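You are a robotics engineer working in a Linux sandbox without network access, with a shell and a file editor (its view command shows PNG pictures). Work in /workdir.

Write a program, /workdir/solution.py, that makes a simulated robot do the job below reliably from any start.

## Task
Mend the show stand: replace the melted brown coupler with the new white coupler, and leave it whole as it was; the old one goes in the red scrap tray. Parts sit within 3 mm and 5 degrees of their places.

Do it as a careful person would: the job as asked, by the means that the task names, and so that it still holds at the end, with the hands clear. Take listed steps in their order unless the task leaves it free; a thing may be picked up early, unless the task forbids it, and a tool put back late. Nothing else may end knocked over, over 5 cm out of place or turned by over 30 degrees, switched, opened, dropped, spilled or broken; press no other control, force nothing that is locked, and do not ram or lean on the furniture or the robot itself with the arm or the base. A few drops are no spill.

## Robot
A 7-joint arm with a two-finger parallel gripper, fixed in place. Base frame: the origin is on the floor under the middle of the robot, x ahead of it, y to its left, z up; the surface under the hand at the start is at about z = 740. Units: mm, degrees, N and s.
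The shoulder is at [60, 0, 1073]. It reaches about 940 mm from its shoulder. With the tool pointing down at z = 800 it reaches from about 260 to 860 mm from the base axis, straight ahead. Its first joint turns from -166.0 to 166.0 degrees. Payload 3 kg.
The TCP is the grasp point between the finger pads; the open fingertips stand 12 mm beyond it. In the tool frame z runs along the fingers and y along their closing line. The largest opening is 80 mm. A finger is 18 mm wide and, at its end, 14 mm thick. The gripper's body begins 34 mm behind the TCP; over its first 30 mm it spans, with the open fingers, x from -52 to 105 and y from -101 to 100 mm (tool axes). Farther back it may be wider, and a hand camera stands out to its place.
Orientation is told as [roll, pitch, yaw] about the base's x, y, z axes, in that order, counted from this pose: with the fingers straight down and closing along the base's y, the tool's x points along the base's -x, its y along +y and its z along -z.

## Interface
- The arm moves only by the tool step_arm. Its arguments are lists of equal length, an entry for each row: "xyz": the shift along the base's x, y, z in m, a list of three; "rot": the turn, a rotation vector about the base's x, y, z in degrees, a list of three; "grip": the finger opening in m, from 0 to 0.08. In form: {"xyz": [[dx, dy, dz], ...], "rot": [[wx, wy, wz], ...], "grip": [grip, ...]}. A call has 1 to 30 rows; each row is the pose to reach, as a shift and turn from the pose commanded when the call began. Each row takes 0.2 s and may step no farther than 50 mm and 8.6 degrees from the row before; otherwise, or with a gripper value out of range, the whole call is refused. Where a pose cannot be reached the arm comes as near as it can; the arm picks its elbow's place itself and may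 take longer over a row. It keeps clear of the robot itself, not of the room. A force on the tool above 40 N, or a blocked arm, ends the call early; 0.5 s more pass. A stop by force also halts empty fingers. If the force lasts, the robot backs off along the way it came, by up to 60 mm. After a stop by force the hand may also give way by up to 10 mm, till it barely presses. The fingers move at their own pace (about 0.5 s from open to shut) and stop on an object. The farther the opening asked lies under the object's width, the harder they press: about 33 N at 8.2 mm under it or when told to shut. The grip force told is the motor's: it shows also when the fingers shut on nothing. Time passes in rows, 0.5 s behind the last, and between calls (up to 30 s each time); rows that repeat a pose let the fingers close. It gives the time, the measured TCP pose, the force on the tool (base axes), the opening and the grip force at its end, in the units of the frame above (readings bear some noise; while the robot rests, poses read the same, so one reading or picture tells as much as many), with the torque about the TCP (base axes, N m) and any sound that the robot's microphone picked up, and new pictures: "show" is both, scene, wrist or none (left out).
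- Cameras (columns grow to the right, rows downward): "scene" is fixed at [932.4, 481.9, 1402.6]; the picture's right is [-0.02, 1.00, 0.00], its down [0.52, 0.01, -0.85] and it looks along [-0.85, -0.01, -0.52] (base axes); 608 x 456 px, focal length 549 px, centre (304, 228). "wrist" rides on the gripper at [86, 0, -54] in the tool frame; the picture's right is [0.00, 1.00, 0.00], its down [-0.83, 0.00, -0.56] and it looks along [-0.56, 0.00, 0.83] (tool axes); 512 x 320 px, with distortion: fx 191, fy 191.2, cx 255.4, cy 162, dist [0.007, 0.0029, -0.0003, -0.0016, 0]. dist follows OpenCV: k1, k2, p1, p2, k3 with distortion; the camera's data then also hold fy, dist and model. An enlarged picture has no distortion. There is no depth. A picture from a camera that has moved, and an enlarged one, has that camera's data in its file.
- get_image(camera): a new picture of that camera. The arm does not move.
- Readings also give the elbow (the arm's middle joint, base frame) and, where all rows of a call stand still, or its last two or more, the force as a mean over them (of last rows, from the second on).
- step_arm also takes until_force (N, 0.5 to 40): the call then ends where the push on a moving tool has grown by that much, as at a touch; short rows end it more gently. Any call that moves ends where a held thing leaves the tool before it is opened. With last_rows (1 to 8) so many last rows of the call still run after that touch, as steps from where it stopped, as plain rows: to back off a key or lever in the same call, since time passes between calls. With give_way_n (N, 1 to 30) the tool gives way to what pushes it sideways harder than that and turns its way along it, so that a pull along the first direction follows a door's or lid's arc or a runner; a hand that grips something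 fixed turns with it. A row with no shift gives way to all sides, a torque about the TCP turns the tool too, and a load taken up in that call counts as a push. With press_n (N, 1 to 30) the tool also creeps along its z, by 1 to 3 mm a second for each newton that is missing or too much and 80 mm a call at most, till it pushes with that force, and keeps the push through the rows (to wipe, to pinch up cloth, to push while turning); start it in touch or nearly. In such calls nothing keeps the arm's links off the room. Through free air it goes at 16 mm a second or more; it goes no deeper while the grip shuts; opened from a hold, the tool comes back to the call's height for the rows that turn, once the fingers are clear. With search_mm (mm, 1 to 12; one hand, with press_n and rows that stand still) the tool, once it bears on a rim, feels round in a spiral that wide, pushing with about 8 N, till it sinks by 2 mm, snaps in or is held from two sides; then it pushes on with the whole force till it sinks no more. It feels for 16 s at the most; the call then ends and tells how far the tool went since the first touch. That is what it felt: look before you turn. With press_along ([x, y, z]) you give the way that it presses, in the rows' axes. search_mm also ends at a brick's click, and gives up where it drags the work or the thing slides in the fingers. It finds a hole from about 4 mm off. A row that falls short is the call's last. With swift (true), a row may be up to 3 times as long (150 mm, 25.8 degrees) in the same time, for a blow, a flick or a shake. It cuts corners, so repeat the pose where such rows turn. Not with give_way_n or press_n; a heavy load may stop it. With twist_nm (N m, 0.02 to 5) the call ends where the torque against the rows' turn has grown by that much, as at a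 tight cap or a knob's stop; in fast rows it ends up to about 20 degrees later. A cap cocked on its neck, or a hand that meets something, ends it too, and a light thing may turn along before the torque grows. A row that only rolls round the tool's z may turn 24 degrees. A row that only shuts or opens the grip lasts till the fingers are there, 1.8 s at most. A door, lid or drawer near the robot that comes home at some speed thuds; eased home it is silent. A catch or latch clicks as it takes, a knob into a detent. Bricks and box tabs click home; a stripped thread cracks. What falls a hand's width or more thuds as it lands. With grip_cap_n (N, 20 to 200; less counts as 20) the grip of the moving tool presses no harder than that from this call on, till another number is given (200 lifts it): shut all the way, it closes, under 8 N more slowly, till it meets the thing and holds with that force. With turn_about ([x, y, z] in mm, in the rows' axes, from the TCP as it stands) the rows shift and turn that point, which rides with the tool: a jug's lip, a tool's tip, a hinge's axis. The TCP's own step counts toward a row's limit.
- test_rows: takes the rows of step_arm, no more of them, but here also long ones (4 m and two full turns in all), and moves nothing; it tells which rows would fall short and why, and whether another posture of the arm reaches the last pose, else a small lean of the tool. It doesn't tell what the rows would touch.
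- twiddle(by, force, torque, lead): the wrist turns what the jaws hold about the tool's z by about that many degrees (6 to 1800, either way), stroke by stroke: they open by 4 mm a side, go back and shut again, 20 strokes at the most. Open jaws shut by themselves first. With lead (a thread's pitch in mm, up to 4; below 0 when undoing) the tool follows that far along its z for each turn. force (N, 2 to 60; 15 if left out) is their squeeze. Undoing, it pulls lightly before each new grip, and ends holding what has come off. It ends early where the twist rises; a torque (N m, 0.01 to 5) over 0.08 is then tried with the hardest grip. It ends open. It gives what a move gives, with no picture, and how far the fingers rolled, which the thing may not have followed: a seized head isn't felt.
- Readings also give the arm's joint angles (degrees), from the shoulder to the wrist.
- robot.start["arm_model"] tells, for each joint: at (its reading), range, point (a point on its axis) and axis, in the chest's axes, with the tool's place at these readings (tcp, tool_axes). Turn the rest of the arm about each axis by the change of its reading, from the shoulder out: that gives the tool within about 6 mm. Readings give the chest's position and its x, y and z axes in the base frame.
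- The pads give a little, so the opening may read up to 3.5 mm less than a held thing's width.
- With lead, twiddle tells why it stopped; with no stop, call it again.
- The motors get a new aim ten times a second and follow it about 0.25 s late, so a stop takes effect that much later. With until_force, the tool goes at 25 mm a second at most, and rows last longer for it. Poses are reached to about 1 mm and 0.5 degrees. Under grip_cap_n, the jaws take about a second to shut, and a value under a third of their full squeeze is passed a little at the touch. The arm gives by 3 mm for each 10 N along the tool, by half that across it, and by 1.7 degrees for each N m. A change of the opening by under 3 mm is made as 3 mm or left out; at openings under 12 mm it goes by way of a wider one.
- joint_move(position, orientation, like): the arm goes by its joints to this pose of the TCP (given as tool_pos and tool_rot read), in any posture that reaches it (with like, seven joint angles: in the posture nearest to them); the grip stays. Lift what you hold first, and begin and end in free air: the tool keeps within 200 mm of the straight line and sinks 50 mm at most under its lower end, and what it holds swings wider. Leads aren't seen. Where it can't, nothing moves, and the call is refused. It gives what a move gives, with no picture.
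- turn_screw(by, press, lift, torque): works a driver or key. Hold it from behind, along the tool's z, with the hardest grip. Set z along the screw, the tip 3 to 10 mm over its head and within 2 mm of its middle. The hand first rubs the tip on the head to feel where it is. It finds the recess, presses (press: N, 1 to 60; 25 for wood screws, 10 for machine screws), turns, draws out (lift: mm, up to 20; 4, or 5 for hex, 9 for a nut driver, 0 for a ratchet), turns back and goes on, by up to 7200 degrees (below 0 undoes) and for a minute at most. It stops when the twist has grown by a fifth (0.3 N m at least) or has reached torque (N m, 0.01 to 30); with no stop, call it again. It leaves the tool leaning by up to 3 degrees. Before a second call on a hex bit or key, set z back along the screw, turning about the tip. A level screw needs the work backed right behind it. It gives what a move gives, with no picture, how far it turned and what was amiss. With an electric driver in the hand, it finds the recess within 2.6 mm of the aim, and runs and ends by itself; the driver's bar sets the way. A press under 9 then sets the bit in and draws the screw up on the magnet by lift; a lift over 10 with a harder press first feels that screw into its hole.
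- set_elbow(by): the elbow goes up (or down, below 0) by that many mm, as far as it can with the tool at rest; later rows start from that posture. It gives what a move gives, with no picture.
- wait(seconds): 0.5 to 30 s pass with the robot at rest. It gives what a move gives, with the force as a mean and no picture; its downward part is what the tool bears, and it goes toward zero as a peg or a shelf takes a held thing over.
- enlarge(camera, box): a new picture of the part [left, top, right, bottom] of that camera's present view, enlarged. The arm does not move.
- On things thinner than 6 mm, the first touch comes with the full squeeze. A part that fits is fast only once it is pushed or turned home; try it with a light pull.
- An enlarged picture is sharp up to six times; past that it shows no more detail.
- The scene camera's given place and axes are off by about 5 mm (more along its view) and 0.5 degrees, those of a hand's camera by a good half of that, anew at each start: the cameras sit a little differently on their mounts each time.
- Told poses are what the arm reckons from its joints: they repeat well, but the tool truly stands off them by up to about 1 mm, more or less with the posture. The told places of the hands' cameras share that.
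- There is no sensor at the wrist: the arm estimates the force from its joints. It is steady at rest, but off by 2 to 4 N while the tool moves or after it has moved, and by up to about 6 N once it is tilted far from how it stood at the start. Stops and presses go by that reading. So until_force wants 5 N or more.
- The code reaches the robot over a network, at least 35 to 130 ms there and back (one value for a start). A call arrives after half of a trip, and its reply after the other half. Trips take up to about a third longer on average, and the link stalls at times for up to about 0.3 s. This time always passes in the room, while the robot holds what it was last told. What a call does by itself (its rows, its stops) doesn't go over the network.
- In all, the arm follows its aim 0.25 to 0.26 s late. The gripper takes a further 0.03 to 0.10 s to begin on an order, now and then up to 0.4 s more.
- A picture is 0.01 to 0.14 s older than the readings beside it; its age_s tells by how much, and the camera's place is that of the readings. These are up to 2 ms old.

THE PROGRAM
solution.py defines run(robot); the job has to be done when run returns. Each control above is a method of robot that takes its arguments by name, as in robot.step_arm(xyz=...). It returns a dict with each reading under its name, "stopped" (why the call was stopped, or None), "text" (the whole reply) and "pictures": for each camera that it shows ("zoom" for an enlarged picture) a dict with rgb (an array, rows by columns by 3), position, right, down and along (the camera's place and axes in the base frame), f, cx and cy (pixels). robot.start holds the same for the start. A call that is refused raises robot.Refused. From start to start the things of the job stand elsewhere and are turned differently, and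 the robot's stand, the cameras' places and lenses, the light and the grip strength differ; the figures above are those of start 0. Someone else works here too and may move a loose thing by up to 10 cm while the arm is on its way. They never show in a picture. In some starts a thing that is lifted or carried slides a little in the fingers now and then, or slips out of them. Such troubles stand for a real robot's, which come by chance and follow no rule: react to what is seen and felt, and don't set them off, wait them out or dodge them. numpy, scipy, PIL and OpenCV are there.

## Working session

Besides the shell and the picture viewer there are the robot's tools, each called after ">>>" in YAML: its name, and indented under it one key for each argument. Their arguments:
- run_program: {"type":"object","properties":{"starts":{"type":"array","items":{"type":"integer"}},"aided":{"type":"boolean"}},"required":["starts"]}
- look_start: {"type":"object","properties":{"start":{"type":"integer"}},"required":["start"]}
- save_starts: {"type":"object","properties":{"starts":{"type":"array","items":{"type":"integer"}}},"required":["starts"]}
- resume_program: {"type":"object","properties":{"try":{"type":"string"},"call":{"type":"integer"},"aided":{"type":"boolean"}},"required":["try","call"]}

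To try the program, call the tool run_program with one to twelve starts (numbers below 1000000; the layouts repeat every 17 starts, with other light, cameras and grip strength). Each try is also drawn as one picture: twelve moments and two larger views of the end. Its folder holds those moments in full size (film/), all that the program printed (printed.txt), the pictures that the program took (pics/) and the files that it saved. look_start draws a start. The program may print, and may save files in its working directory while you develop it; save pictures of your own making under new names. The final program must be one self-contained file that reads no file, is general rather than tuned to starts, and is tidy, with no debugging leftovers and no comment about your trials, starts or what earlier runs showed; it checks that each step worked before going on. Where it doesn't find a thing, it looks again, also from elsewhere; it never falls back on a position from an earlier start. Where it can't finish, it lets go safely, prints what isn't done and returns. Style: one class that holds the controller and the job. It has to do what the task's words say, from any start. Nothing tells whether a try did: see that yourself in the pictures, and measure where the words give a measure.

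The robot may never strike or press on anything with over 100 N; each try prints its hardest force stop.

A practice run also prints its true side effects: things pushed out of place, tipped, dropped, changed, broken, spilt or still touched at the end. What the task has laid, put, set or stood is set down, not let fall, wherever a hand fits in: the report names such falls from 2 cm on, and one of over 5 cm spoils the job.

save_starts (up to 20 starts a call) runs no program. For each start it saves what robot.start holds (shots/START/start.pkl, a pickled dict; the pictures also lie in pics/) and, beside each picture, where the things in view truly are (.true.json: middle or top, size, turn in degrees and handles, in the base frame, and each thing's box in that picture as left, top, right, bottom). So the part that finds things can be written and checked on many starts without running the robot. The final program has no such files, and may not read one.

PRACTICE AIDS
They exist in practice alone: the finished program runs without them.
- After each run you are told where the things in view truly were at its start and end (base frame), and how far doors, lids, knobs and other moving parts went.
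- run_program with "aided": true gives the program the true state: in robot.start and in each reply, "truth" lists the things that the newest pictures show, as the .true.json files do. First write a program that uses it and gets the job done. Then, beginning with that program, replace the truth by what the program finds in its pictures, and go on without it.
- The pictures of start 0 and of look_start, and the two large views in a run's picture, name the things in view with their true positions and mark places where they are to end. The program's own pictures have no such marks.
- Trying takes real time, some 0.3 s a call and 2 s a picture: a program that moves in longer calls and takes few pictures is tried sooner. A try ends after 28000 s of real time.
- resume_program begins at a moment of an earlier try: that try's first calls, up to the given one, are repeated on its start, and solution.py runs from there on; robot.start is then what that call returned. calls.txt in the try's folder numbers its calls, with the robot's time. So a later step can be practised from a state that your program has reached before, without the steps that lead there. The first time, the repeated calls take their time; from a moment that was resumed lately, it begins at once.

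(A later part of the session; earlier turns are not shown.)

```bash
cd /workdir/dev; ls; cat build.sh; cat sum.sh; wc -l vis.py job.py; cat vis.py
```

```text
a.png
aided.py
base.py
build.sh
data.py
ed.py
flip.py
geo.py
inj.sh
inj_tmp.py
inject.py
job.py
job_034.py
lean.py
m.png
maps.py
mont.py
o0.txt
o1.txt
scenes0.png
scenes1.png
show.py
sum.sh
t1.py
t2.py
t3.py
t4.py
t5.py
t6.py
t7.py
t8.py
t9.py
trace.py
tune.py
tv.py
vis.py
vis_034.py
wrists.png
cd /workdir/dev; cat vis.py job.py > ../solution.py; [ "$1" = dbg ] && cat trace.py >> ../solution.py; [ -n "$2" ] && cat $2 >> ../solution.py; python3 -m pyflakes ../solution.py 2>/dev/null; python3 -c "import ast;ast.parse(open('../solution.py').read())"; wc -l ../solution.py
for d in /workdir/runs/$1_*; do echo "== $(basename $d)"; grep -E "Trying|Stopped|Error|False|> (locate|lose|pass_mast|press_home|back_off)|search_mm" $d/log.txt | cut -c1-170; python3 - $d <<'P'
import re,sys
t=open(sys.argv[1]+'/log.txt').read()
q={}
for m in re.finditer(r'examine (\w+)[^\n]*-> True q([\d.]+)',t): q[m[1]]=min(q.get(m[1],1),float(m[2]))
print('   minq',q,'snap' if 'snap' in t else 'NOSNAP', 'mended' if 'is mended' in t else 'NOT MENDED')
P
done
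  408 vis.py
  718 job.py
 1126 total
"""Mends the show stand: swaps its melted coupler for the new one and builds it up again.

Lengths are in mm and angles in degrees. A pose is a 4 x 4 matrix in the base frame; a part's
own frame lies in the middle of its underside, with z up its axis.
"""
from contextlib import suppress
from types import SimpleNamespace

import cv2
import numpy as np
from scipy import ndimage
from scipy.optimize import least_squares
from scipy.spatial.transform import Rotation


# ---------------------------------------------------------------- poses

def pose(position=(0, 0, 0), yaw=0.0, pitch=0.0):
    matrix = np.eye(4)
    matrix[:3, :3] = Rotation.from_euler("ZY", [yaw, pitch], degrees=True).as_matrix()
    matrix[:3, 3] = position
    return matrix


def nudge(six):
    """The pose given by a shift and a rotation vector."""
    matrix = pose(six[:3])
    matrix[:3, :3] = Rotation.from_rotvec(six[3:], degrees=True).as_matrix()
    return matrix


def carry_points(matrix, points):
    return np.asarray(points) @ matrix[:3, :3].T + matrix[:3, 3]


def yaw_of(matrix):
    return np.degrees(np.arctan2(-matrix[0, 1], matrix[1, 1]))


def tilt_of(matrix):
    return np.degrees(np.arccos(np.clip(matrix[2, 2], -1, 1)))


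def levelled(matrix, limit=4):
    """The pose set upright, if it leans by less than the limit."""
    return pose(matrix[:3, 3], yaw_of(matrix)) if tilt_of(matrix) < limit else matrix


def overturned(matrix):
    return tilt_of(matrix) > 45


def by_faces(in_hand):
    """Whether a part that sits so in the hand has its axis along the fingers' closing line."""
    return abs(in_hand[1, 2]) > 0.7


def apart(a, b):
    """The level distance between two poses."""
    return np.linalg.norm(a[:2, 3] - b[:2, 3])


def wrap(angle, period=360.0):
    return (angle + period / 2) % period - period / 2


# ---------------------------------------------------------------- shapes
# A shape is a list of convex pieces: corners, tint (brightness, teal, red), and the level
# along the axis, which says what hides what.

PLAIN, LIGHT, DARK, TEAL, BROWN, RED = (0, 0, 0), (1, 0, 0), (-1, 0, 0), (0, 1, 0), (0, -1, 0), (0, 0, 1)


def circle(radius, z, count=48):
    angles = np.linspace(0, 2 * np.pi, count, endpoint=False)
    return np.c_[radius * np.cos(angles), radius * np.sin(angles), np.full(count, z)]


def drum(r0, z0, r1, z1, tint=PLAIN):
    return np.vstack([circle(r0, z0), circle(r1, z1)]), tint, (z0 + z1) / 2


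def box(xs, ys, zs):
    return np.array([(x, y, z) for x in xs for y in ys for z in zs], float)


def rib(yaw):
    corners = np.vstack([box((4, 13.6), (-3, 3), (10, 12.8)), box((4, 13.6), (-1.2, 1.2), (15,))])
    return carry_points(pose(yaw=yaw), corners), PLAIN, 12.5


def post(yaw):
    return carry_points(pose(yaw=yaw), drum(6, 39, 6, 63)[0] + (59, 0, 0)), PLAIN, 51


def slab(length, width, z0, z1, tint):
    """A block with rounded upright edges."""
    centres = box((4 - length / 2, length / 2 - 4), (4 - width / 2, width / 2 - 4), (z0, z1))
    return (centres[:, None] + circle(4, 0, 16)).reshape(-1, 3), tint, (z0 + z1) / 2


def raised(shape, height):
    return [(corners + (0, 0, height), tint, level + height) for corners, tint, level in shape]


PLATTER = [drum(74.8, 9.5, 74.8, 12, TEAL), drum(19.8, 12, 19.8, 34.4, TEAL), drum(19.4, 34.5, 19.4, 34.5, TEAL),
           drum(20, 0, 20, 9.5, TEAL)]
LIGHTHOUSE = [drum(15.2, -0.5, 15.2, 23), drum(13.4, 23, 12.6, 33, RED), drum(12.6, 33, 11.7, 45.8),
              drum(11.7, 45.8, 11, 55.7, RED), drum(11, 55.7, 10.2, 66.5), drum(12.3, 66.5, 12.3, 69.2, DARK),
              drum(7, 69.2, 7, 78.4), drum(9, 78.4, 1.4, 87, RED)]
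COUPLER = [drum(14, 0.4, 14, 10), drum(14, 10, 14, 10), rib(0), rib(120), rib(240), drum(4.2, 10, 4.2, 15),
           drum(14, 0.4, 14, 0.4), drum(3.4, 0.3, 3.4, 0.3, DARK)]
TRAY = [slab(98, 78, 0, 30, RED)]
TRAY_WALLS = [slab(100, 80, 0, 4, RED)] + [(box(xs, ys, (0, 30)), RED, 15) for xs, ys in (
    ((-50, -47), (-40, 40)), ((47, 50), (-40, 40)), ((-50, 50), (-40, -37)), ((-50, 50), (37, 40)))]
BASE = [drum(85, 0, 85, 39), drum(106, 0, 106, 1)]
POSTS = [post(0), post(120), post(240), drum(3, 39, 3, 56)]
POST_CIRCLE = [drum(68, 0, 68, 63)]
DISPLAY = PLATTER[:2] + raised(LIGHTHOUSE, 26)


def finger_pieces(opening):
    """The fingers and the palm in the hand's frame: z up, the camera on the side of -x."""
    pieces = [box((-32, 32), (-101, 101), (34, 60))]
    for side in (-1, 1):
        near = opening / 2
        pad = box((-9.5, 9.5), (side * near, side * (near + 14.5)), (-12.5, 9))
        shank = np.vstack([box((-9.5, 9.5), (side * (near + 6), side * (near + 16)), (4,)),
                           box((-11, 11), (side * (near + 8), side * (near + 32)), (34,))])
        pieces += [pad, shank]
    return pieces


def placed(shape, place):
    """The corners of the shape's pieces when it stands at the place."""
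    return [carry_points(place, piece[0]) for piece in shape]


def tumbled(spot):
    """The ways in which a coupler may lie on the spot: upright, upside down and on its side."""
    return ([spot @ pose(yaw=turn) for turn in range(0, 120, 10)]
            + [spot @ pose((0, 0, 15), turn, 180) for turn in range(0, 120, 30)]
            + [spot @ pose((0, 0, 14), turn, 90) @ pose((0, 0, -7), roll)
               for turn in range(0, 360, 15) for roll in (0, 40, 80)])


def block(xs, ys, zs, spacing=8):
    """Points that fill a box."""
    return box(*(np.linspace(*ends, 2 + int(abs(ends[1] - ends[0]) / spacing)) for ends in (xs, ys, zs)))


def filled(pieces):
    """Points on and within convex pieces."""
    return np.vstack([corners + share * (corners.mean(0) - corners) * (1, 1, 0)
                      for corners in pieces for share in np.linspace(0, 0.9, 7)])


def hand_points(opening):
    """Points that fill the fingers, the gripper's body, its camera and the wrist."""
    pieces = [block((-45, 45), (-101, 101), (34, 100)), block((-105, 52), (-26, 26), (48, 90)),
              block((-60, 60), (-60, 60), (100, 160), 15), block((-105, 105), (-105, 105), (160, 260), 20)]
    for side in (-1, 1):
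        for z in range(-12, 35, 4):
            inner, outer = np.interp(z, (9, 10, 34), (0, 6, 8)), np.interp(z, (4, 34), (14, 32))
            pieces.append(block((-9, 9), (side * (opening / 2 + inner), side * (opening / 2 + outer)), (z, z), 5))
    return np.vstack(pieces)


# ---------------------------------------------------------------- pictures

def camera_of(picture):
    camera = pose(picture["position"])
    camera[:3, :3] = Rotation.from_matrix(np.array([picture[k] for k in ("right", "down", "along")]).T).as_matrix()
    return camera


def make_view(picture, correction=np.eye(4), blockers=(), cast=1):
    """A picture without distortion and colour cast, with its camera's pose, its tints, and what the blockers hide."""
    rgb = (np.asarray(picture["rgb"]) / cast).astype(np.float32)
    if picture.get("dist") is not None:
        lens, ideal = (np.array([[picture["f"], 0, picture["cx"]], [0, fy, picture["cy"]], [0, 0, 1]])
                       for fy in (picture.get("fy", picture["f"]), picture["f"]))
        table, _ = cv2.initUndistortRectifyMap(lens, np.asarray(picture["dist"], float), None, ideal,
                                               rgb.shape[1::-1], cv2.CV_32FC2)
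        rgb = cv2.remap(rgb, table, None, cv2.INTER_LINEAR, borderMode=cv2.BORDER_REPLICATE)
    rgb = cv2.GaussianBlur(rgb, (0, 0), 0.8)
    r, g, b = cv2.split(rgb)
    total = r + g + b + 30
    tints = cv2.merge([np.log(total), 4 * (np.minimum(g, b) - r) / total, 4 * (r - np.maximum(g, b)) / total])
    view = SimpleNamespace(camera=camera_of(picture) @ correction, f=picture["f"], rgb=rgb, tints=tints,
                           centre=np.array([picture["cx"], picture["cy"]]) - 0.5)
    view.hidden = silhouette(view, blockers)
    return view


def silhouette(view, pieces):
    """The pixels that convex pieces, given by their corners, cover."""
    mask = np.zeros(view.tints.shape[:2], np.uint8)
    for corners in pieces:
        points = carry_points(np.linalg.inv(view.camera), corners)
        if points[:, 2].min() > 5:
            paint(mask, to_pixels(view, points), 1)
    return mask


def to_pixels(view, points):
    return view.f * points[..., :2] / np.maximum(points[..., 2:], 1) + view.centre


def project(view, points):
    return to_pixels(view, carry_points(np.linalg.inv(view.camera), points))


def paint(image, pixels, value):
    hull = cv2.convexHull(np.clip(pixels, -8000, 8000).astype(np.float32), returnPoints=False).ravel()
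    cv2.fillConvexPoly(image, np.round(np.clip(pixels[hull], -8000, 8000) * 16).astype(np.int32), value, shift=4)
    return hull


def sample(image, pixels, outside=0.0, mode=cv2.INTER_LINEAR):
    """The image's values at a table of pixels."""
    return cv2.remap(image, pixels.astype(np.float32), None, mode,
                     borderMode=cv2.BORDER_CONSTANT, borderValue=(outside,) * 4)


def visible_edges(view, shape, place):
    """Points on the shape's edges that the view shows: where on the shape, their pixels, the
    outward normals in the picture, and the step in tint to be expected from outside to inside."""
    to_camera = np.linalg.inv(view.camera) @ place
    eye = np.linalg.inv(to_camera)[:3, 3]
    order = sorted(range(len(shape)), key=lambda k: (-round(abs(shape[k][2] - eye[2]), 3),
                                                     -np.linalg.norm(shape[k][0].mean(0) - eye)))
    labels = np.zeros(view.hidden.shape, np.uint8)
    points, normals, owners = [], [], []
    for k in order:
        corners = shape[k][0]
        pixels = to_pixels(view, carry_points(to_camera, corners))
        ring = paint(labels, pixels, k + 1)
        after = np.roll(ring, -1)
        run = pixels[after] - pixels[ring]
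        length = np.linalg.norm(run, axis=1) + 1e-9
        reach = np.r_[0, np.cumsum(length)]
        steps = np.arange(1, reach[-1], max(5, reach[-1] / 400))
        side = np.searchsorted(reach, steps, "right") - 1
        share = ((steps - reach[side]) / length[side])[:, None]
        points.append(corners[ring[side]] * (1 - share) + corners[after[side]] * share)
        normals.append(run[side][:, ::-1] * (1, -1) / length[side, None])
        owners.append(np.full(len(side), k + 1))
    points, normals, owners = np.vstack(points), np.vstack(normals), np.concatenate(owners)
    if not len(points):
        return points, normals, normals, points
    labels[cv2.dilate(view.hidden, np.ones((5, 5), np.uint8)) > 0] = 255
    pixels = to_pixels(view, carry_points(to_camera, points))
    inner, outer = sample(labels, np.stack([pixels - 2 * normals, pixels + 2 * normals]), 255, cv2.INTER_NEAREST)
    keep = (inner == owners) & (outer != owners) & (outer != 255)
    tints = np.array([PLAIN] + [piece[1] for piece in shape], float)
    step = tints[inner[keep]] - tints[outer[keep]]
    step[step[:, 1:].any(axis=1), 0] = 0
    return points[keep], pixels[keep], normals[keep], step


def edge_strength(view, pixels, normals, step, reach):
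    """For each edge point, how well the picture shows that edge at -reach .. reach pixels along its normal."""
    offsets = np.arange(-reach - 1, reach + 2)
    lines = pixels[:, None] + offsets[None, :, None] * normals[:, None]
    along = 1.5 * normals[:, None, ::-1] * (1, -1)
    values = sum(sample(view.tints, lines + k * along, np.nan) for k in (-1, 0, 1)) / 3
    slope = np.nan_to_num(values[:, :-2] - values[:, 2:])
    tinted = np.einsum("nkc,nc->nk", slope, step)
    return np.where(step.any(axis=1)[:, None], tinted, 2 * np.abs(slope[..., 0]))


def match_edges(view, shape, place, window):
    """Pairs edge points of the shape with the picture's edges, looking window mm to either side."""
    points, pixels, normals, step = visible_edges(view, shape, place)
    scale = view.f / max(carry_points(np.linalg.inv(view.camera), place[:3, 3])[2], 30)
    if len(points) < 8:
        return SimpleNamespace(count=0, offsets=np.zeros(0), scale=scale)
    reach = int(np.clip(window * scale, 3, 90))
    strength = edge_strength(view, pixels, normals, step, reach)
    nearness = np.exp(-0.6 * np.linspace(-1, 1, 2 * reach + 1) ** 2)
    best = np.argmax((strength * nearness)[:, 1:-1], axis=1) + 1
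    before, peak, after = (strength[np.arange(len(best)), best + k] for k in (-1, 0, 1))
    good = (peak > 0.07) & (peak >= before) & (peak >= after)
    offsets = best - reach + 0.5 * (after - before) / np.maximum(2 * peak - before - after, 1e-6)
    targets = pixels + offsets[:, None] * normals
    return SimpleNamespace(count=len(points), points=points[good], normals=normals[good], targets=targets[good],
                           offsets=offsets[good], scale=scale)


def fit(views, shape, place, spread, windows=(6, 3, 1.5, 1), camera_spread=(0,) * 6):
    """Fits the shape to the views, starting from place. spread says how far the place may be off
    (a shift and a turn in its own axes, 0 for what is known), camera_spread the same of the camera.
    Gives the place, the camera's correction, and the share of the edges that the pictures bear out."""
    spread = np.array([*spread, *camera_spread], float)
    free = spread > 0
    values = np.zeros(12)

    def corrected():
        return [SimpleNamespace(**{**vars(view), "camera": view.camera @ nudge(values[6:])}) for view in views]

    def misfit(trial, matches, tolerance):
        values[free] = trial
        moved = place @ nudge(values[:6])
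        errors = [((project(view, carry_points(moved, m.points)) - m.targets) * m.normals).sum(1)
                  / max(tolerance * m.scale, 0.5) for view, m in zip(corrected(), matches) if m.count]
        errors = np.concatenate(errors + [[]])
        return np.r_[0.5 * np.sign(errors) * np.sqrt(np.log1p(errors ** 2)), trial / spread[free]]

    for window in windows:
        matches = [match_edges(view, shape, place @ nudge(values[:6]), window) for view in corrected()]
        values[free] = least_squares(misfit, values[free], args=(matches, window / 5), x_scale=spread[free],
                                     max_nfev=20).x
    place = place @ nudge(values[:6])
    matches = [match_edges(view, shape, place, 0) for view in corrected()]
    close = sum(np.sum(np.abs(m.offsets) < 1.6) for m in matches)
    return place, nudge(values[6:]), close / max(sum(m.count for m in matches), 40)


def outline(eye, shape, place, depth):
    """Points depth mm inside and outside the edges that the shape shows to the eye, and their steps in tint."""
    corners = np.vstack(placed(shape, place))
    middle = (corners.min(0) + corners.max(0)) / 2
    camera = pose(eye)
    camera[:3, :3] = Rotation.align_vectors([middle - eye], [(0, 0, 1)])[0].as_matrix()
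    f = 40 * np.linalg.norm(middle - eye) / np.linalg.norm(corners - middle, axis=1).max()
    view = SimpleNamespace(camera=camera, f=f, centre=np.array([64, 64]), hidden=np.zeros((128, 128), np.uint8))
    points, _, normals, step = visible_edges(view, shape, place)
    points, across = carry_points(place, points), depth * normals @ camera[:3, :2].T
    return points - across, points + across, step


def search(view, shape, places, radius, grain, likely=lambda place: True):
    """Slides the shape, in each of the given places, over a level square of that radius in steps of grain.
    Gives the few likely places where it matches the view best, the very best first."""
    tints = np.where(view.hidden[..., None] > 0, np.float32(np.nan), view.tints)
    patch = min(20 * grain, 2 * radius)
    steps = np.arange(-patch / 2, patch / 2 + grain, grain)
    shifts = box(steps, steps, (0,))
    count = int(np.ceil(2 * radius / patch))
    middles = patch * (np.arange(count) - (count - 1) / 2)
    found = []
    for middle in box(middles, middles, (0,)):
        for place in places:
            place = pose(middle) @ place
            near = project(view, place[:3, 3] + shifts)
            if not np.all((near > -40) & (near < np.add(view.hidden.shape[::-1], 40)), axis=1).any():
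                continue
            inner, outer, step = outline(view.camera[:3, 3], shape, place, grain)
            contrast = (sample(tints, project(view, inner + shifts[:, None]), np.nan)
                        - sample(tints, project(view, outer + shifts[:, None]), np.nan))
            strength = np.where(step.any(axis=1), (contrast * step).sum(-1) / 0.5, np.abs(contrast[..., 0]) / 0.25)
            score = np.nansum(np.tanh(strength), axis=1) / (0.7 * np.isfinite(strength).sum(1) + 0.3 * len(step))
            found.append((score.max(), pose(shifts[score.argmax()]) @ place))
    best = []
    for _, place in sorted(found, key=lambda entry: -entry[0]):
        if all(apart(place, b) > 4 * grain or not np.allclose(place[2], b[2]) for b in best) and likely(place):
            best.append(place)
        if len(best) == 5:
            break
    return best


def bare_mat(view, cells, centre):
    """Which of the table's cells the view shows as the even, unbroken mat round the centre."""
    pixels = project(view, cells)
    seen = sample(cv2.dilate(view.hidden, np.ones((7, 7), np.uint8)), pixels, 1, cv2.INTER_NEAREST) == 0
    tints = sample(cv2.GaussianBlur(view.tints, (0, 0), 0.7), pixels)
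    ring = seen & (np.abs(np.linalg.norm(cells[..., :2] - centre, axis=-1) - 160) < 50)
    off = tints - np.median(tints[ring], axis=0)
    ripple = cv2.morphologyEx(tints, cv2.MORPH_GRADIENT, np.ones((3, 3), np.uint8)).max(axis=-1)
    even = (seen & (ripple < 0.08 + 2 * np.median(ripple[ring])) & (np.abs(off[..., 1:]).max(axis=-1) < 0.13)
            & (off[..., 0] > -1) & (off[..., 0] < 0.45))
    labels, _ = ndimage.label(ndimage.binary_opening(even))
    return labels == 1 + np.bincount(labels[ring], minlength=2)[1:].argmax()


def looks_right(view, part, place, in_sight=0.0):
    """Whether the view shows that share of the part at the place, in the part's colour, and with the dark bore
    where a coupler lies upside down under the camera."""
    eye = np.linalg.solve(place, view.camera)[:3, 3]
    if tilt_of(place) > 135 and eye[2] < -0.5 * np.linalg.norm(eye):
        bore, face = (sample(view.tints[..., 0], project(view, carry_points(place, circle(radius, 0)))[None])
                      for radius in (1.5, 9))
        if bore.min() > np.median(face) - 0.4:
            return False
    low, high, share = part.hue
    covered = silhouette(view, placed(part.shape, place))
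    hues = view.tints[covered > view.hidden, 1]
    return len(hues) > in_sight * covered.sum() and np.mean((hues > low) & (hues < high)) >= share


def recognise(view, part, places, doubt):
    """The part's pose in a close view, at the first of the places or else near any of them, and how well the
    view bears it out. Its height and lean stay those of that place, unless others fit better by more than doubt."""
    def refine(start):
        place, _, quality = fit([view], part.shape, start, (6, 6, 0, 0, 0, 10 * part.ribbed), part.windows[-3:])
        free, _, better = fit([view], part.shape, place, (4, 4, 4, 4, 4, 10 * part.ribbed), part.windows)
        merit = max(quality, better - (doubt if abs(start[2, 2]) > 0.5 else 0.03))
        if merit > quality:
            place, quality = free, better
        return (place, quality, merit) if looks_right(view, part, place) else (place, 0, 0)

    place, quality, merit = refine(places[0])
    if quality < 0.66 or part.fallen:
        rivals = [refine(start) for start in search(view, part.shape, places, 3 * part.grain, part.grain / 3)]
        place, quality, _ = max([(place, quality, merit + 0.03)] + rivals, key=lambda result: result[2])
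    return place, quality
```

```bash
cd /workdir/dev; sed -n 1,380p job.py
```

```text
# ---------------------------------------------------------------- the job

TABLE = 740.0
SHOULDER = np.array([60.0, 0.0])
CELL, CELLS = 5.0, 181
DOWN = (0, 0, -1)


def describe(name, shape, **facts):
    """A thing of the job. outlines and grain serve to spot it from afar, windows to fit its edges; period is
    the turn that leaves it the same; grip, width and gape say how high and how wide the fingers take it; seat
    is its height on the stand; hue is the range of the teal tint that a given share of it has to show."""
    usual = dict(solid=shape, outlines=[shape], period=120, ribbed=False, hue=(-9, 9, 0),
                 place=None, seen=False, fallen=False)
    return SimpleNamespace(name=name, shape=shape, **{**usual, **facts})


class StandMender:
    """Moves the arm, keeps track of the things on the bench, and does the job.

    InterruptedError ends a step that is worth another try; RuntimeError ends the job.
    """

    def __init__(self, robot):
        self.robot = robot
        self.reading = robot.start
        self.aim = self.hand()
        self.grip = 80.0
        self.lens = robot.start["pictures"]["wrist"]
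        self.mount = np.linalg.inv(self.hand()) @ camera_of(self.lens)
        self.correction, self.cast = np.eye(4), 1
        self.held = self.in_hand = None
        self.stand = self.cells = None
        self.mat = np.zeros((CELLS, CELLS), bool)
        self.ground = np.full((CELLS, CELLS), TABLE + 200, np.float32)
        self.heading = self.rib_yaw = 0.0
        self.pressed = False
        coupler = dict(grain=3, windows=(1.5, 1, 0.7), ribbed=True, grip=13.7, width=27, gape=42,
                       seat=TABLE + 46)
        self.lighthouse = describe("lighthouse", LIGHTHOUSE, grain=2.5, windows=(3, 1.5, 1), period=15,
                                   grip=58, width=21, gape=55, seat=TABLE + 82)
        self.platter = describe("platter", PLATTER, outlines=[PLATTER[:1]], grain=8, windows=(12, 6, 3, 1.5, 1),
                                grip=26, width=40, gape=70, seat=TABLE + 56)
        self.old = describe("old coupler", COUPLER, outlines=[[drum(14, 0, 14, 11, BROWN)], COUPLER[:1]],
                            hue=(-1.5, -0.5, 0.25), **coupler)
        self.new = describe("new coupler", COUPLER, outlines=[[drum(14, 0, 14, 11, LIGHT)], COUPLER[:1]],
                            hue=(-0.5, 0.5, 0.8), **coupler)
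        self.tray = describe("scrap tray", TRAY, solid=TRAY_WALLS, grain=7, windows=(6, 3, 1.5), period=180, ribbed=True)
        self.things = [self.lighthouse, self.platter, self.old, self.new, self.tray]

    # ------------------------------------------------------------ moving

    def hand(self):
        hand = pose(self.reading["tool_pos"])
        hand[:3, :3] = Rotation.from_euler("xyz", self.reading["tool_rot"], degrees=True).as_matrix()
        return hand

    def rows(self, path):
        turns = [Rotation.from_matrix(p[:3, :3] @ self.aim[:3, :3].T).as_rotvec(degrees=True) for p in path]
        return dict(xyz=[((p[:3, 3] - self.aim[:3, 3]) / 1000).tolist() for p in path],
                    rot=[turn.tolist() for turn in turns], grip=[self.grip / 1000] * len(path))

    def between(self, start, end, step):
        """Evenly spaced poses after start, up to end. The wrist turns by way of its middle position."""
        yaws = np.array([self.heading + wrap(yaw_of(p) - self.heading) for p in (start, end)])
        leans = np.array([Rotation.from_matrix((pose(yaw=-yaw) @ p)[:3, :3]).as_rotvec(degrees=True)
                          for yaw, p in zip(yaws, (start, end))])
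        places = np.array([start[:3, 3], end[:3, 3]])
        turn = abs(yaws[1] - yaws[0]) + np.linalg.norm(leans[1] - leans[0])
        count = int(max(1, np.ceil(np.linalg.norm(places[1] - places[0]) / step), np.ceil(turn / min(step / 2, 7))))
        shares = [np.array([1 - k / count, k / count]) for k in range(1, count + 1)]
        return [pose(s @ places, s @ yaws) @ nudge(np.r_[0, 0, 0, s @ leans]) for s in shares]

    def follow(self, path, **options):
        """Moves through the poses, one a row. Tells whether a touch that was asked for ended the move."""
        for first in range(0, len(path), 30):
            piece = path[first:first + 30]
            self.reading = self.robot.step_arm(**self.rows(piece), **options)
            stopped = self.reading["stopped"]
            short = "out of reach" in self.reading["text"]
            hand = self.hand()
            if stopped or short or "press_n" in options:
                self.aim = hand
            else:
                self.aim = piece[-1].copy()
                self.aim[:3, 3] += 0.4 * (hand[:3, 3] - self.aim[:3, 3])
            if self.held and self.reading["opening"] < 7:
                self.lose()
            if stopped and "until_force" in options:
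                return True
            if short or (stopped and "press_n" not in options):
                raise InterruptedError(stopped or "a pose was out of reach")
        return False

    def go(self, goal, step=20, **options):
        """Moves straight to the goal and comes to rest there."""
        return self.follow(self.between(self.aim, goal, step) + [goal] * 2, **options)

    def rise(self, height, step=20):
        self.go(pose((0, 0, height)) @ self.aim, step)

        """Opens or shuts the fingers. If a jolt halts them, they are told again."""
        self.grip = opening
        for _ in range(4):
            with suppress(InterruptedError):
                self.follow([self.aim])
                return
        raise RuntimeError("the fingers cannot move freely")

    def press(self, force, rows, **options):
        self.follow([self.aim] * rows, press_n=force, press_along=list(DOWN), **options)

    def reachable(self, goal):
        path = self.between(self.aim, goal, 40)
        return "would fall short" not in self.robot.test_rows(**self.rows(path[::-1][::1 + len(path) // 20][::-1]))

    def travel(self, goal):
        """Goes to the goal over whatever lies between; with a load, slowly and no higher than need be.
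        Into a tight spot it feels its way down."""
        step, margin, gap = (12, 10, 20 if self.held is self.platter else 12) if self.held else (35, 25, 25)
        path = [self.aim] + self.between(self.aim, goal, step)
        heights = self.heights(margin, self.held)
        body = self.body(self.grip if self.held is None else self.held.width, self.held)
        need = np.array([self.lowest(p, body, heights) + gap for p in path])
        need = np.maximum(ndimage.maximum_filter1d(need, 3), 0 if self.held else TABLE + 125)
        need[[0, -1]] = np.maximum(need[[0, -1]], (self.aim[2, 3], goal[2, 3]))
        need = np.minimum(np.maximum.accumulate(need), np.maximum.accumulate(need[::-1])[::-1])
        if self.held is None:
            need = np.maximum(need, [p[2, 3] for p in path])
        tight = self.lowest(goal, body, self.heights(10, self.held)) > goal[2, 3]
        stops = [self.aim] + [pose((0, 0, z - p[2, 3])) @ p for p, z in zip(path, need)] + ([] if tight else [goal])
        self.follow([p for a, b in zip(stops, stops[1:]) if not np.allclose(a, b, atol=0.01)
                     for p in self.between(a, b, 1.3 * step)] + stops[-1:] * 2)
        self.lift_elbow()
        if tight and self.go(goal, 5, until_force=9):
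            raise InterruptedError("the hand met something on its way down")

    def lift_elbow(self):
        """Brings the elbow back up if it has sunk to one side, where the forearm would sweep the bench."""
        (ex, ey), (hx, hy) = self.reading["elbow"][:2] - SHOULDER, self.aim[:2, 3] - SHOULDER
        if abs(ex * hy - ey * hx) > 150 * np.hypot(hx, hy):
            with suppress(self.robot.Refused):
                self.reading = self.robot.set_elbow(by=300)

    def swing_to(self, goal):
        """Takes the arm, high above the bench, into an easy posture at the goal."""
        order = dict(position=goal[:3, 3].tolist(), orientation=[0, 0, self.heading],
                     like=[self.heading, 10, 0, 100, 0, 70, 0])
        try:
            self.reading = self.robot.joint_move(**order)
        except self.robot.Refused:
            self.pass_mast()
            self.reading = self.robot.joint_move(**order)
        self.aim = self.hand()

    def pass_mast(self):
        """Frees a forearm that lies behind the robot's mast: draws it in close and brings it round."""
        level = self.aim[2, 3]
        for bearing, radius, z, yaw in ((140, 470, level, 60), (155, 450, level, 100), (180, 420, level, 130),
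                                        (180, 120, 1350, 130), (140, 120, 1350, 100), (110, 120, 1350, 90),
                                        (80, 120, 1350, 80), (70, 480, 1200, 70)):
            self.go(pose((*SHOULDER + carry_points(pose(yaw=bearing), (radius, 0, 0))[:2], z), yaw), 30)

    # ------------------------------------------------------------ room to move

    def to_cells(self, points):
        return (points[..., 1::-1] - self.cells[0, 0, 1::-1]) / CELL

    def obstacles(self, without, posts):
        """The convex pieces of the stand's base and of all things but one."""
        return placed(BASE[:1] + posts, self.stand) + [
            corners for thing in self.things if thing is not without and thing.place is not None
            for corners in placed(thing.solid, thing.place)]

    def heights(self, margin, without=None, posts=POST_CIRCLE):
        """The top of what stands on each cell of the bench or within the margin of it."""
        heights = self.ground.copy()
        for corners in self.obstacles(without, posts):
            layer = np.zeros_like(heights)
            paint(layer, self.to_cells(corners), float(corners[:, 2].max()))
            heights = np.maximum(heights, layer)
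        size = 1 + 2 * int(margin / CELL)
        return cv2.dilate(heights, cv2.getStructuringElement(cv2.MORPH_ELLIPSE, (size, size)))

    def body(self, opening, load=None):
        """Points that fill the hand and its load."""
        return np.vstack([hand_points(opening)] + ([filled(placed(load.solid, self.in_hand))] if load else []))

    def lowest(self, hand, body, heights):
        """The least height of the TCP at which the hand, placed and turned so, touches nothing."""
        points = carry_points(hand, body)
        columns, rows = np.clip(np.round(self.to_cells(points)).astype(int), 0, CELLS - 1).T
        return hand[2, 3] + np.max(heights[rows, columns] - points[:, 2])

    def roomiest(self, hands, opening, part, drawback):
        """Of the hand poses that can be reached, the one with most room, and then with the least twist of
        the wrist and other drawback."""
        body = np.vstack([self.body(opening), np.linspace(self.mount[:3, 3], (0, 0, 0), 20)])
        maps = [self.heights(margin, part, POSTS[:3 if apart(hands[0], self.stand) < 10 else 4])
                for margin in (0, 5, 10, 20)]

        def cost(hand):
            depths = np.maximum([self.lowest(hand, body, heights) - hand[2, 3] - 1 for heights in maps], 0)
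            twist = abs(wrap(yaw_of(hand) - self.heading))
            return (depths > 0) @ (900, 300, 120, 50) + 20 * depths[0] + twist + 900 * (twist > 140) + drawback(hand)

        for hand in sorted(hands, key=cost)[:30]:
            if self.reachable(hand):
                return hand
        raise InterruptedError(f"the hand cannot get at the place of the {part.name}")

    def distance_from(self, place):
        return np.linalg.norm(self.cells[..., :2] - place[:2, 3], axis=-1)

    def free_spot(self, part):
        """The spot on the mat near the stand where the part is least in the way."""
        reach = np.linalg.norm(self.cells[..., :2] - SHOULDER, axis=-1)
        bare = ndimage.distance_transform_edt(self.mat) * CELL

        def best(room):
            score = np.minimum(np.minimum.reduce(room + [reach - 310, 750 - reach]), 20)
            index = np.argmax(score - 0.03 * self.distance_from(self.stand))
            return pose(self.cells.reshape(-1, 3)[index]), score.flat[index]

        others = [t.place for t in self.things if t is not part and t.place is not None]
        room = [2 * (bare - (75 if part is self.platter else 35)), self.distance_from(self.stand) - 175]
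        if part is self.platter:
            room += [self.distance_from(place) - 130 for place in others]
        else:
            if part is self.lighthouse and self.mounted(self.platter):
                others.append(self.free_spot(self.platter))
            room += [self.distance_from(place) - 140 for place in others]
        spot, score = best(room)
        if score < (-45 if part.ribbed else -25):
            raise RuntimeError(f"there is no room on the mat for the {part.name}")
        return spot

    # ------------------------------------------------------------ looking

    def look(self, shape=None, place=None, margin=10, blockers=()):
        """A view from the hand: all of it, or enlarged round a shape at its place (None if out of sight)."""
        hand = self.hand()
        blockers = [*blockers, *(carry_points(hand, corners) for corners in finger_pieces(self.reading["opening"]))]
        if self.held and shape is not self.held.shape:
            blockers += placed(self.held.shape, hand @ self.in_hand)
        if shape is None:
            picture = self.robot.get_image(camera="wrist")["pictures"]["wrist"]
            return make_view(picture, self.correction, blockers, self.cast)
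        wide = SimpleNamespace(camera=hand @ self.mount @ self.correction, f=self.lens["f"],
                               centre=np.array([self.lens["cx"], self.lens["cy"]]))
        frame = np.array(self.lens["rgb"].shape[1::-1])
        corners = np.vstack(placed(shape, place))
        pixels = project(wide, np.vstack([corners + shift for shift in margin * np.vstack([np.eye(3), -np.eye(3)])]))
        low, high = np.maximum(pixels.min(0), 0), np.minimum(pixels.max(0), frame)
        if np.any(high - low < 8):
            return None
        half = frame / 2 * np.clip(np.max((high - low) / frame), 1 / 6, 0.99)
        middle = np.clip((low + high) / 2, half, frame - half)
        reply = self.robot.enlarge(camera="wrist", box=[int(v) for v in (*middle - half, *middle + half)])
        return make_view(reply["pictures"]["zoom"], self.correction, blockers, self.cast)

    def guesses(self, part, place):
        """The poses that the part may have taken at about that place, the likeliest first."""
        if part is self.held:
            return [self.hand() @ pose((0, 0, -slide), pitch=lean) @ self.in_hand @ pose(yaw=turn)
                    for slide in range(0, 16, 3) for lean in (0, -7, 7) for turn in (0, -8, 8)[:1 + 2 * part.ribbed]]
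        if part.fallen and part.shape is COUPLER:
            x, y, z = carry_points(place, (0, 0, 7))
            return [place] + tumbled(pose((x, y, TABLE + 39 * (z > TABLE + 32 and apart(place, self.stand) < 88))))
        if part.fallen:
            return [place] + self.resting_places(part, place)
        return [place @ pose(yaw=turn) for turn in range(0, part.period if part.ribbed else 1, 10)]

    def examine(self, part, place=None):
        """Looks closely for the part at or near the place, or where it was. Notes its pose if it is there."""
        place = part.place if place is None else place
        eye = self.hand() @ self.mount
        in_front = [corners for corners in self.obstacles(part, []) if corners[:, 2].max() > place[2, 3] + 12
                    and apart(pose(corners.mean(0)), eye) < apart(place, eye)]
        view = self.look(part.shape, pose((0, 0, -4 * (part is self.held))) @ place, 5 + 2 * part.grain, in_front)
        if view is None:
            return False
        near = np.linalg.norm((eye - place)[:3, 3]) < 260
        doubt = 1 if part is self.tray else 0.05 if near else 0.2
        found, quality = recognise(view, part, self.guesses(part, place), doubt)
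        expected = near and np.linalg.norm((found - place)[:3, 3]) < 1.5 and not part.fallen
        if quality < (0.38 if expected else 0.52):
            return False
        turn = yaw_of(np.linalg.inv(place) @ found)
        part.place, part.seen = found @ pose(yaw=wrap(turn, part.period) - turn), True
        return True

    def resting_places(self, part, middle):
        """The ways in which the part may rest at the middle: on the table or, if it has fallen, on the stand."""
        upright = pose((*middle[:2, 3], TABLE), self.heading if part.place is None else yaw_of(part.place))
        if part is self.tray:
            return [upright @ pose(yaw=turn) for turn in range(0, 180, 20)]
        if not part.fallen:
            return [upright]
        places = [pose((0, 0, z)) @ upright for z in (0, 39, part.seat - TABLE)]
        if part is self.platter:
            places += [pose((0, 0, z)) @ upright @ pose(yaw=turn, pitch=lean) @ pose(yaw=-turn)
                       for turn in range(0, 360, 45) for z, lean in ((20, 20), (45, 15))]
        return places

    def borne(self, part, place):
        """Whether the stand, or the table within the arm's reach, would bear the part at the place."""
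        points = filled(placed(part.solid, place))
        over_stand = points[np.linalg.norm(points[:, :2] - self.stand[:2, 3], axis=1) < 80]
        if len(over_stand):
            return over_stand[:, 2].min() > TABLE + 25
        return points[:, 2].min() < TABLE + 10 and 290 < np.linalg.norm(place[:2, 3] - SHOULDER) < 860

    def seek(self, part, middle, radius):
        """Searches that far round the middle for the part, and looks closely at whatever is like it."""
        def likely(place):
            on_bench = not part.fallen or self.lowest(pose(place[:3, 3]), np.zeros((1, 3)), self.ground) < TABLE + 60
            return on_bench and self.borne(part, place) and looks_right(view, part, place, 0.6)

        places = self.resting_places(part, middle)
        view = self.look([drum(radius, 0, radius, 40)], places[0])
        return view is not None and any(self.examine(part, place) for shape in part.outlines
                                        for place in search(view, shape, places, radius, part.grain, likely))

    def overlook(self, place, side=0, height=340):
        """The hand pose from which the camera has the whole of the bench round a place below it."""
        return pose((*place[:2, 3], TABLE + height), self.heading) @ pose((-70, side, 0), pitch=25)

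    def survey(self, wanted):
        """Looks over the bench, with the fingers shut and open, for the bare mat and the things that lie loose."""
        self.travel(self.overlook(self.stand))
        loose = [t for t in self.things if t is wanted or not (self.mounted(t) or (t is self.old and t.place is None))]
        for thing in loose:
            thing.seen = False
        views = []
        for opening in (0, 80):
            self.set_grip(opening)
            views.append(self.look())
            for thing in loose:
                if not (thing.seen or (thing.place is not None and self.examine(thing)) or thing.fallen):
                    self.seek(thing, self.stand, 360)
        self.chart(views)
        for thing in loose:
            if not thing.seen and (thing is wanted or thing.place is None):
                self.locate(thing)
                self.chart(views)

    def chart(self, views):
        """Maps the bare mat. What else lies behind the stand is taken to rise like the leaning card."""
        pieces = placed(BASE, self.stand) + [corners for thing in self.things if thing.place is not None
                                             for corners in placed(thing.shape, thing.place)]
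        known = cv2.dilate(silhouette(views[0], pieces), np.ones((9, 9), np.uint8))
        known = sample(known, project(views[0], self.cells), 0, cv2.INTER_NEAREST) > 0
        self.mat = np.any([bare_mat(view, self.cells, self.stand[:2, 3]) for view in views], axis=0) | (self.mat & known)
        reach = np.linalg.norm(self.cells[..., :2] - SHOULDER, axis=-1)
        level = self.mat | known | (reach < np.linalg.norm(self.stand[:2, 3] - SHOULDER) - 30)
        depth = np.maximum(ndimage.distance_transform_edt(~level) - 1, 0) * CELL
        self.ground = (TABLE + np.minimum(1.5 * depth, 270)).astype(np.float32)

    def locate(self, part):
        """Finds a part that is not where it was, from one viewpoint after another."""
        middle = self.stand if part.place is None else part.place
        part.fallen = part is not self.tray
        for place, side, height, radius in ((middle, 0, 200, 90), (self.stand, 0, 300, 240), (middle, 90, 200, 120),
                                            (middle, -90, 200, 120), (self.stand, 160, 340, 400),
                                            (self.stand, -160, 340, 400), (self.stand, 0, 260, 400)):
            goal = self.overlook(place, side, height)
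            if self.reachable(goal):
                self.travel(goal)
                if self.seek(part, place, radius):
                    return
        raise RuntimeError(f"the {part.name} is nowhere to be seen")

    def find_stand(self):
        """Finds the stand by its platter and lighthouse: in the fixed camera, else by looking round."""
        def spot(view):
            for place in search(view, PLATTER[:1], [pose((*SHOULDER, self.platter.seat))], 900, 8)[:3]:
```

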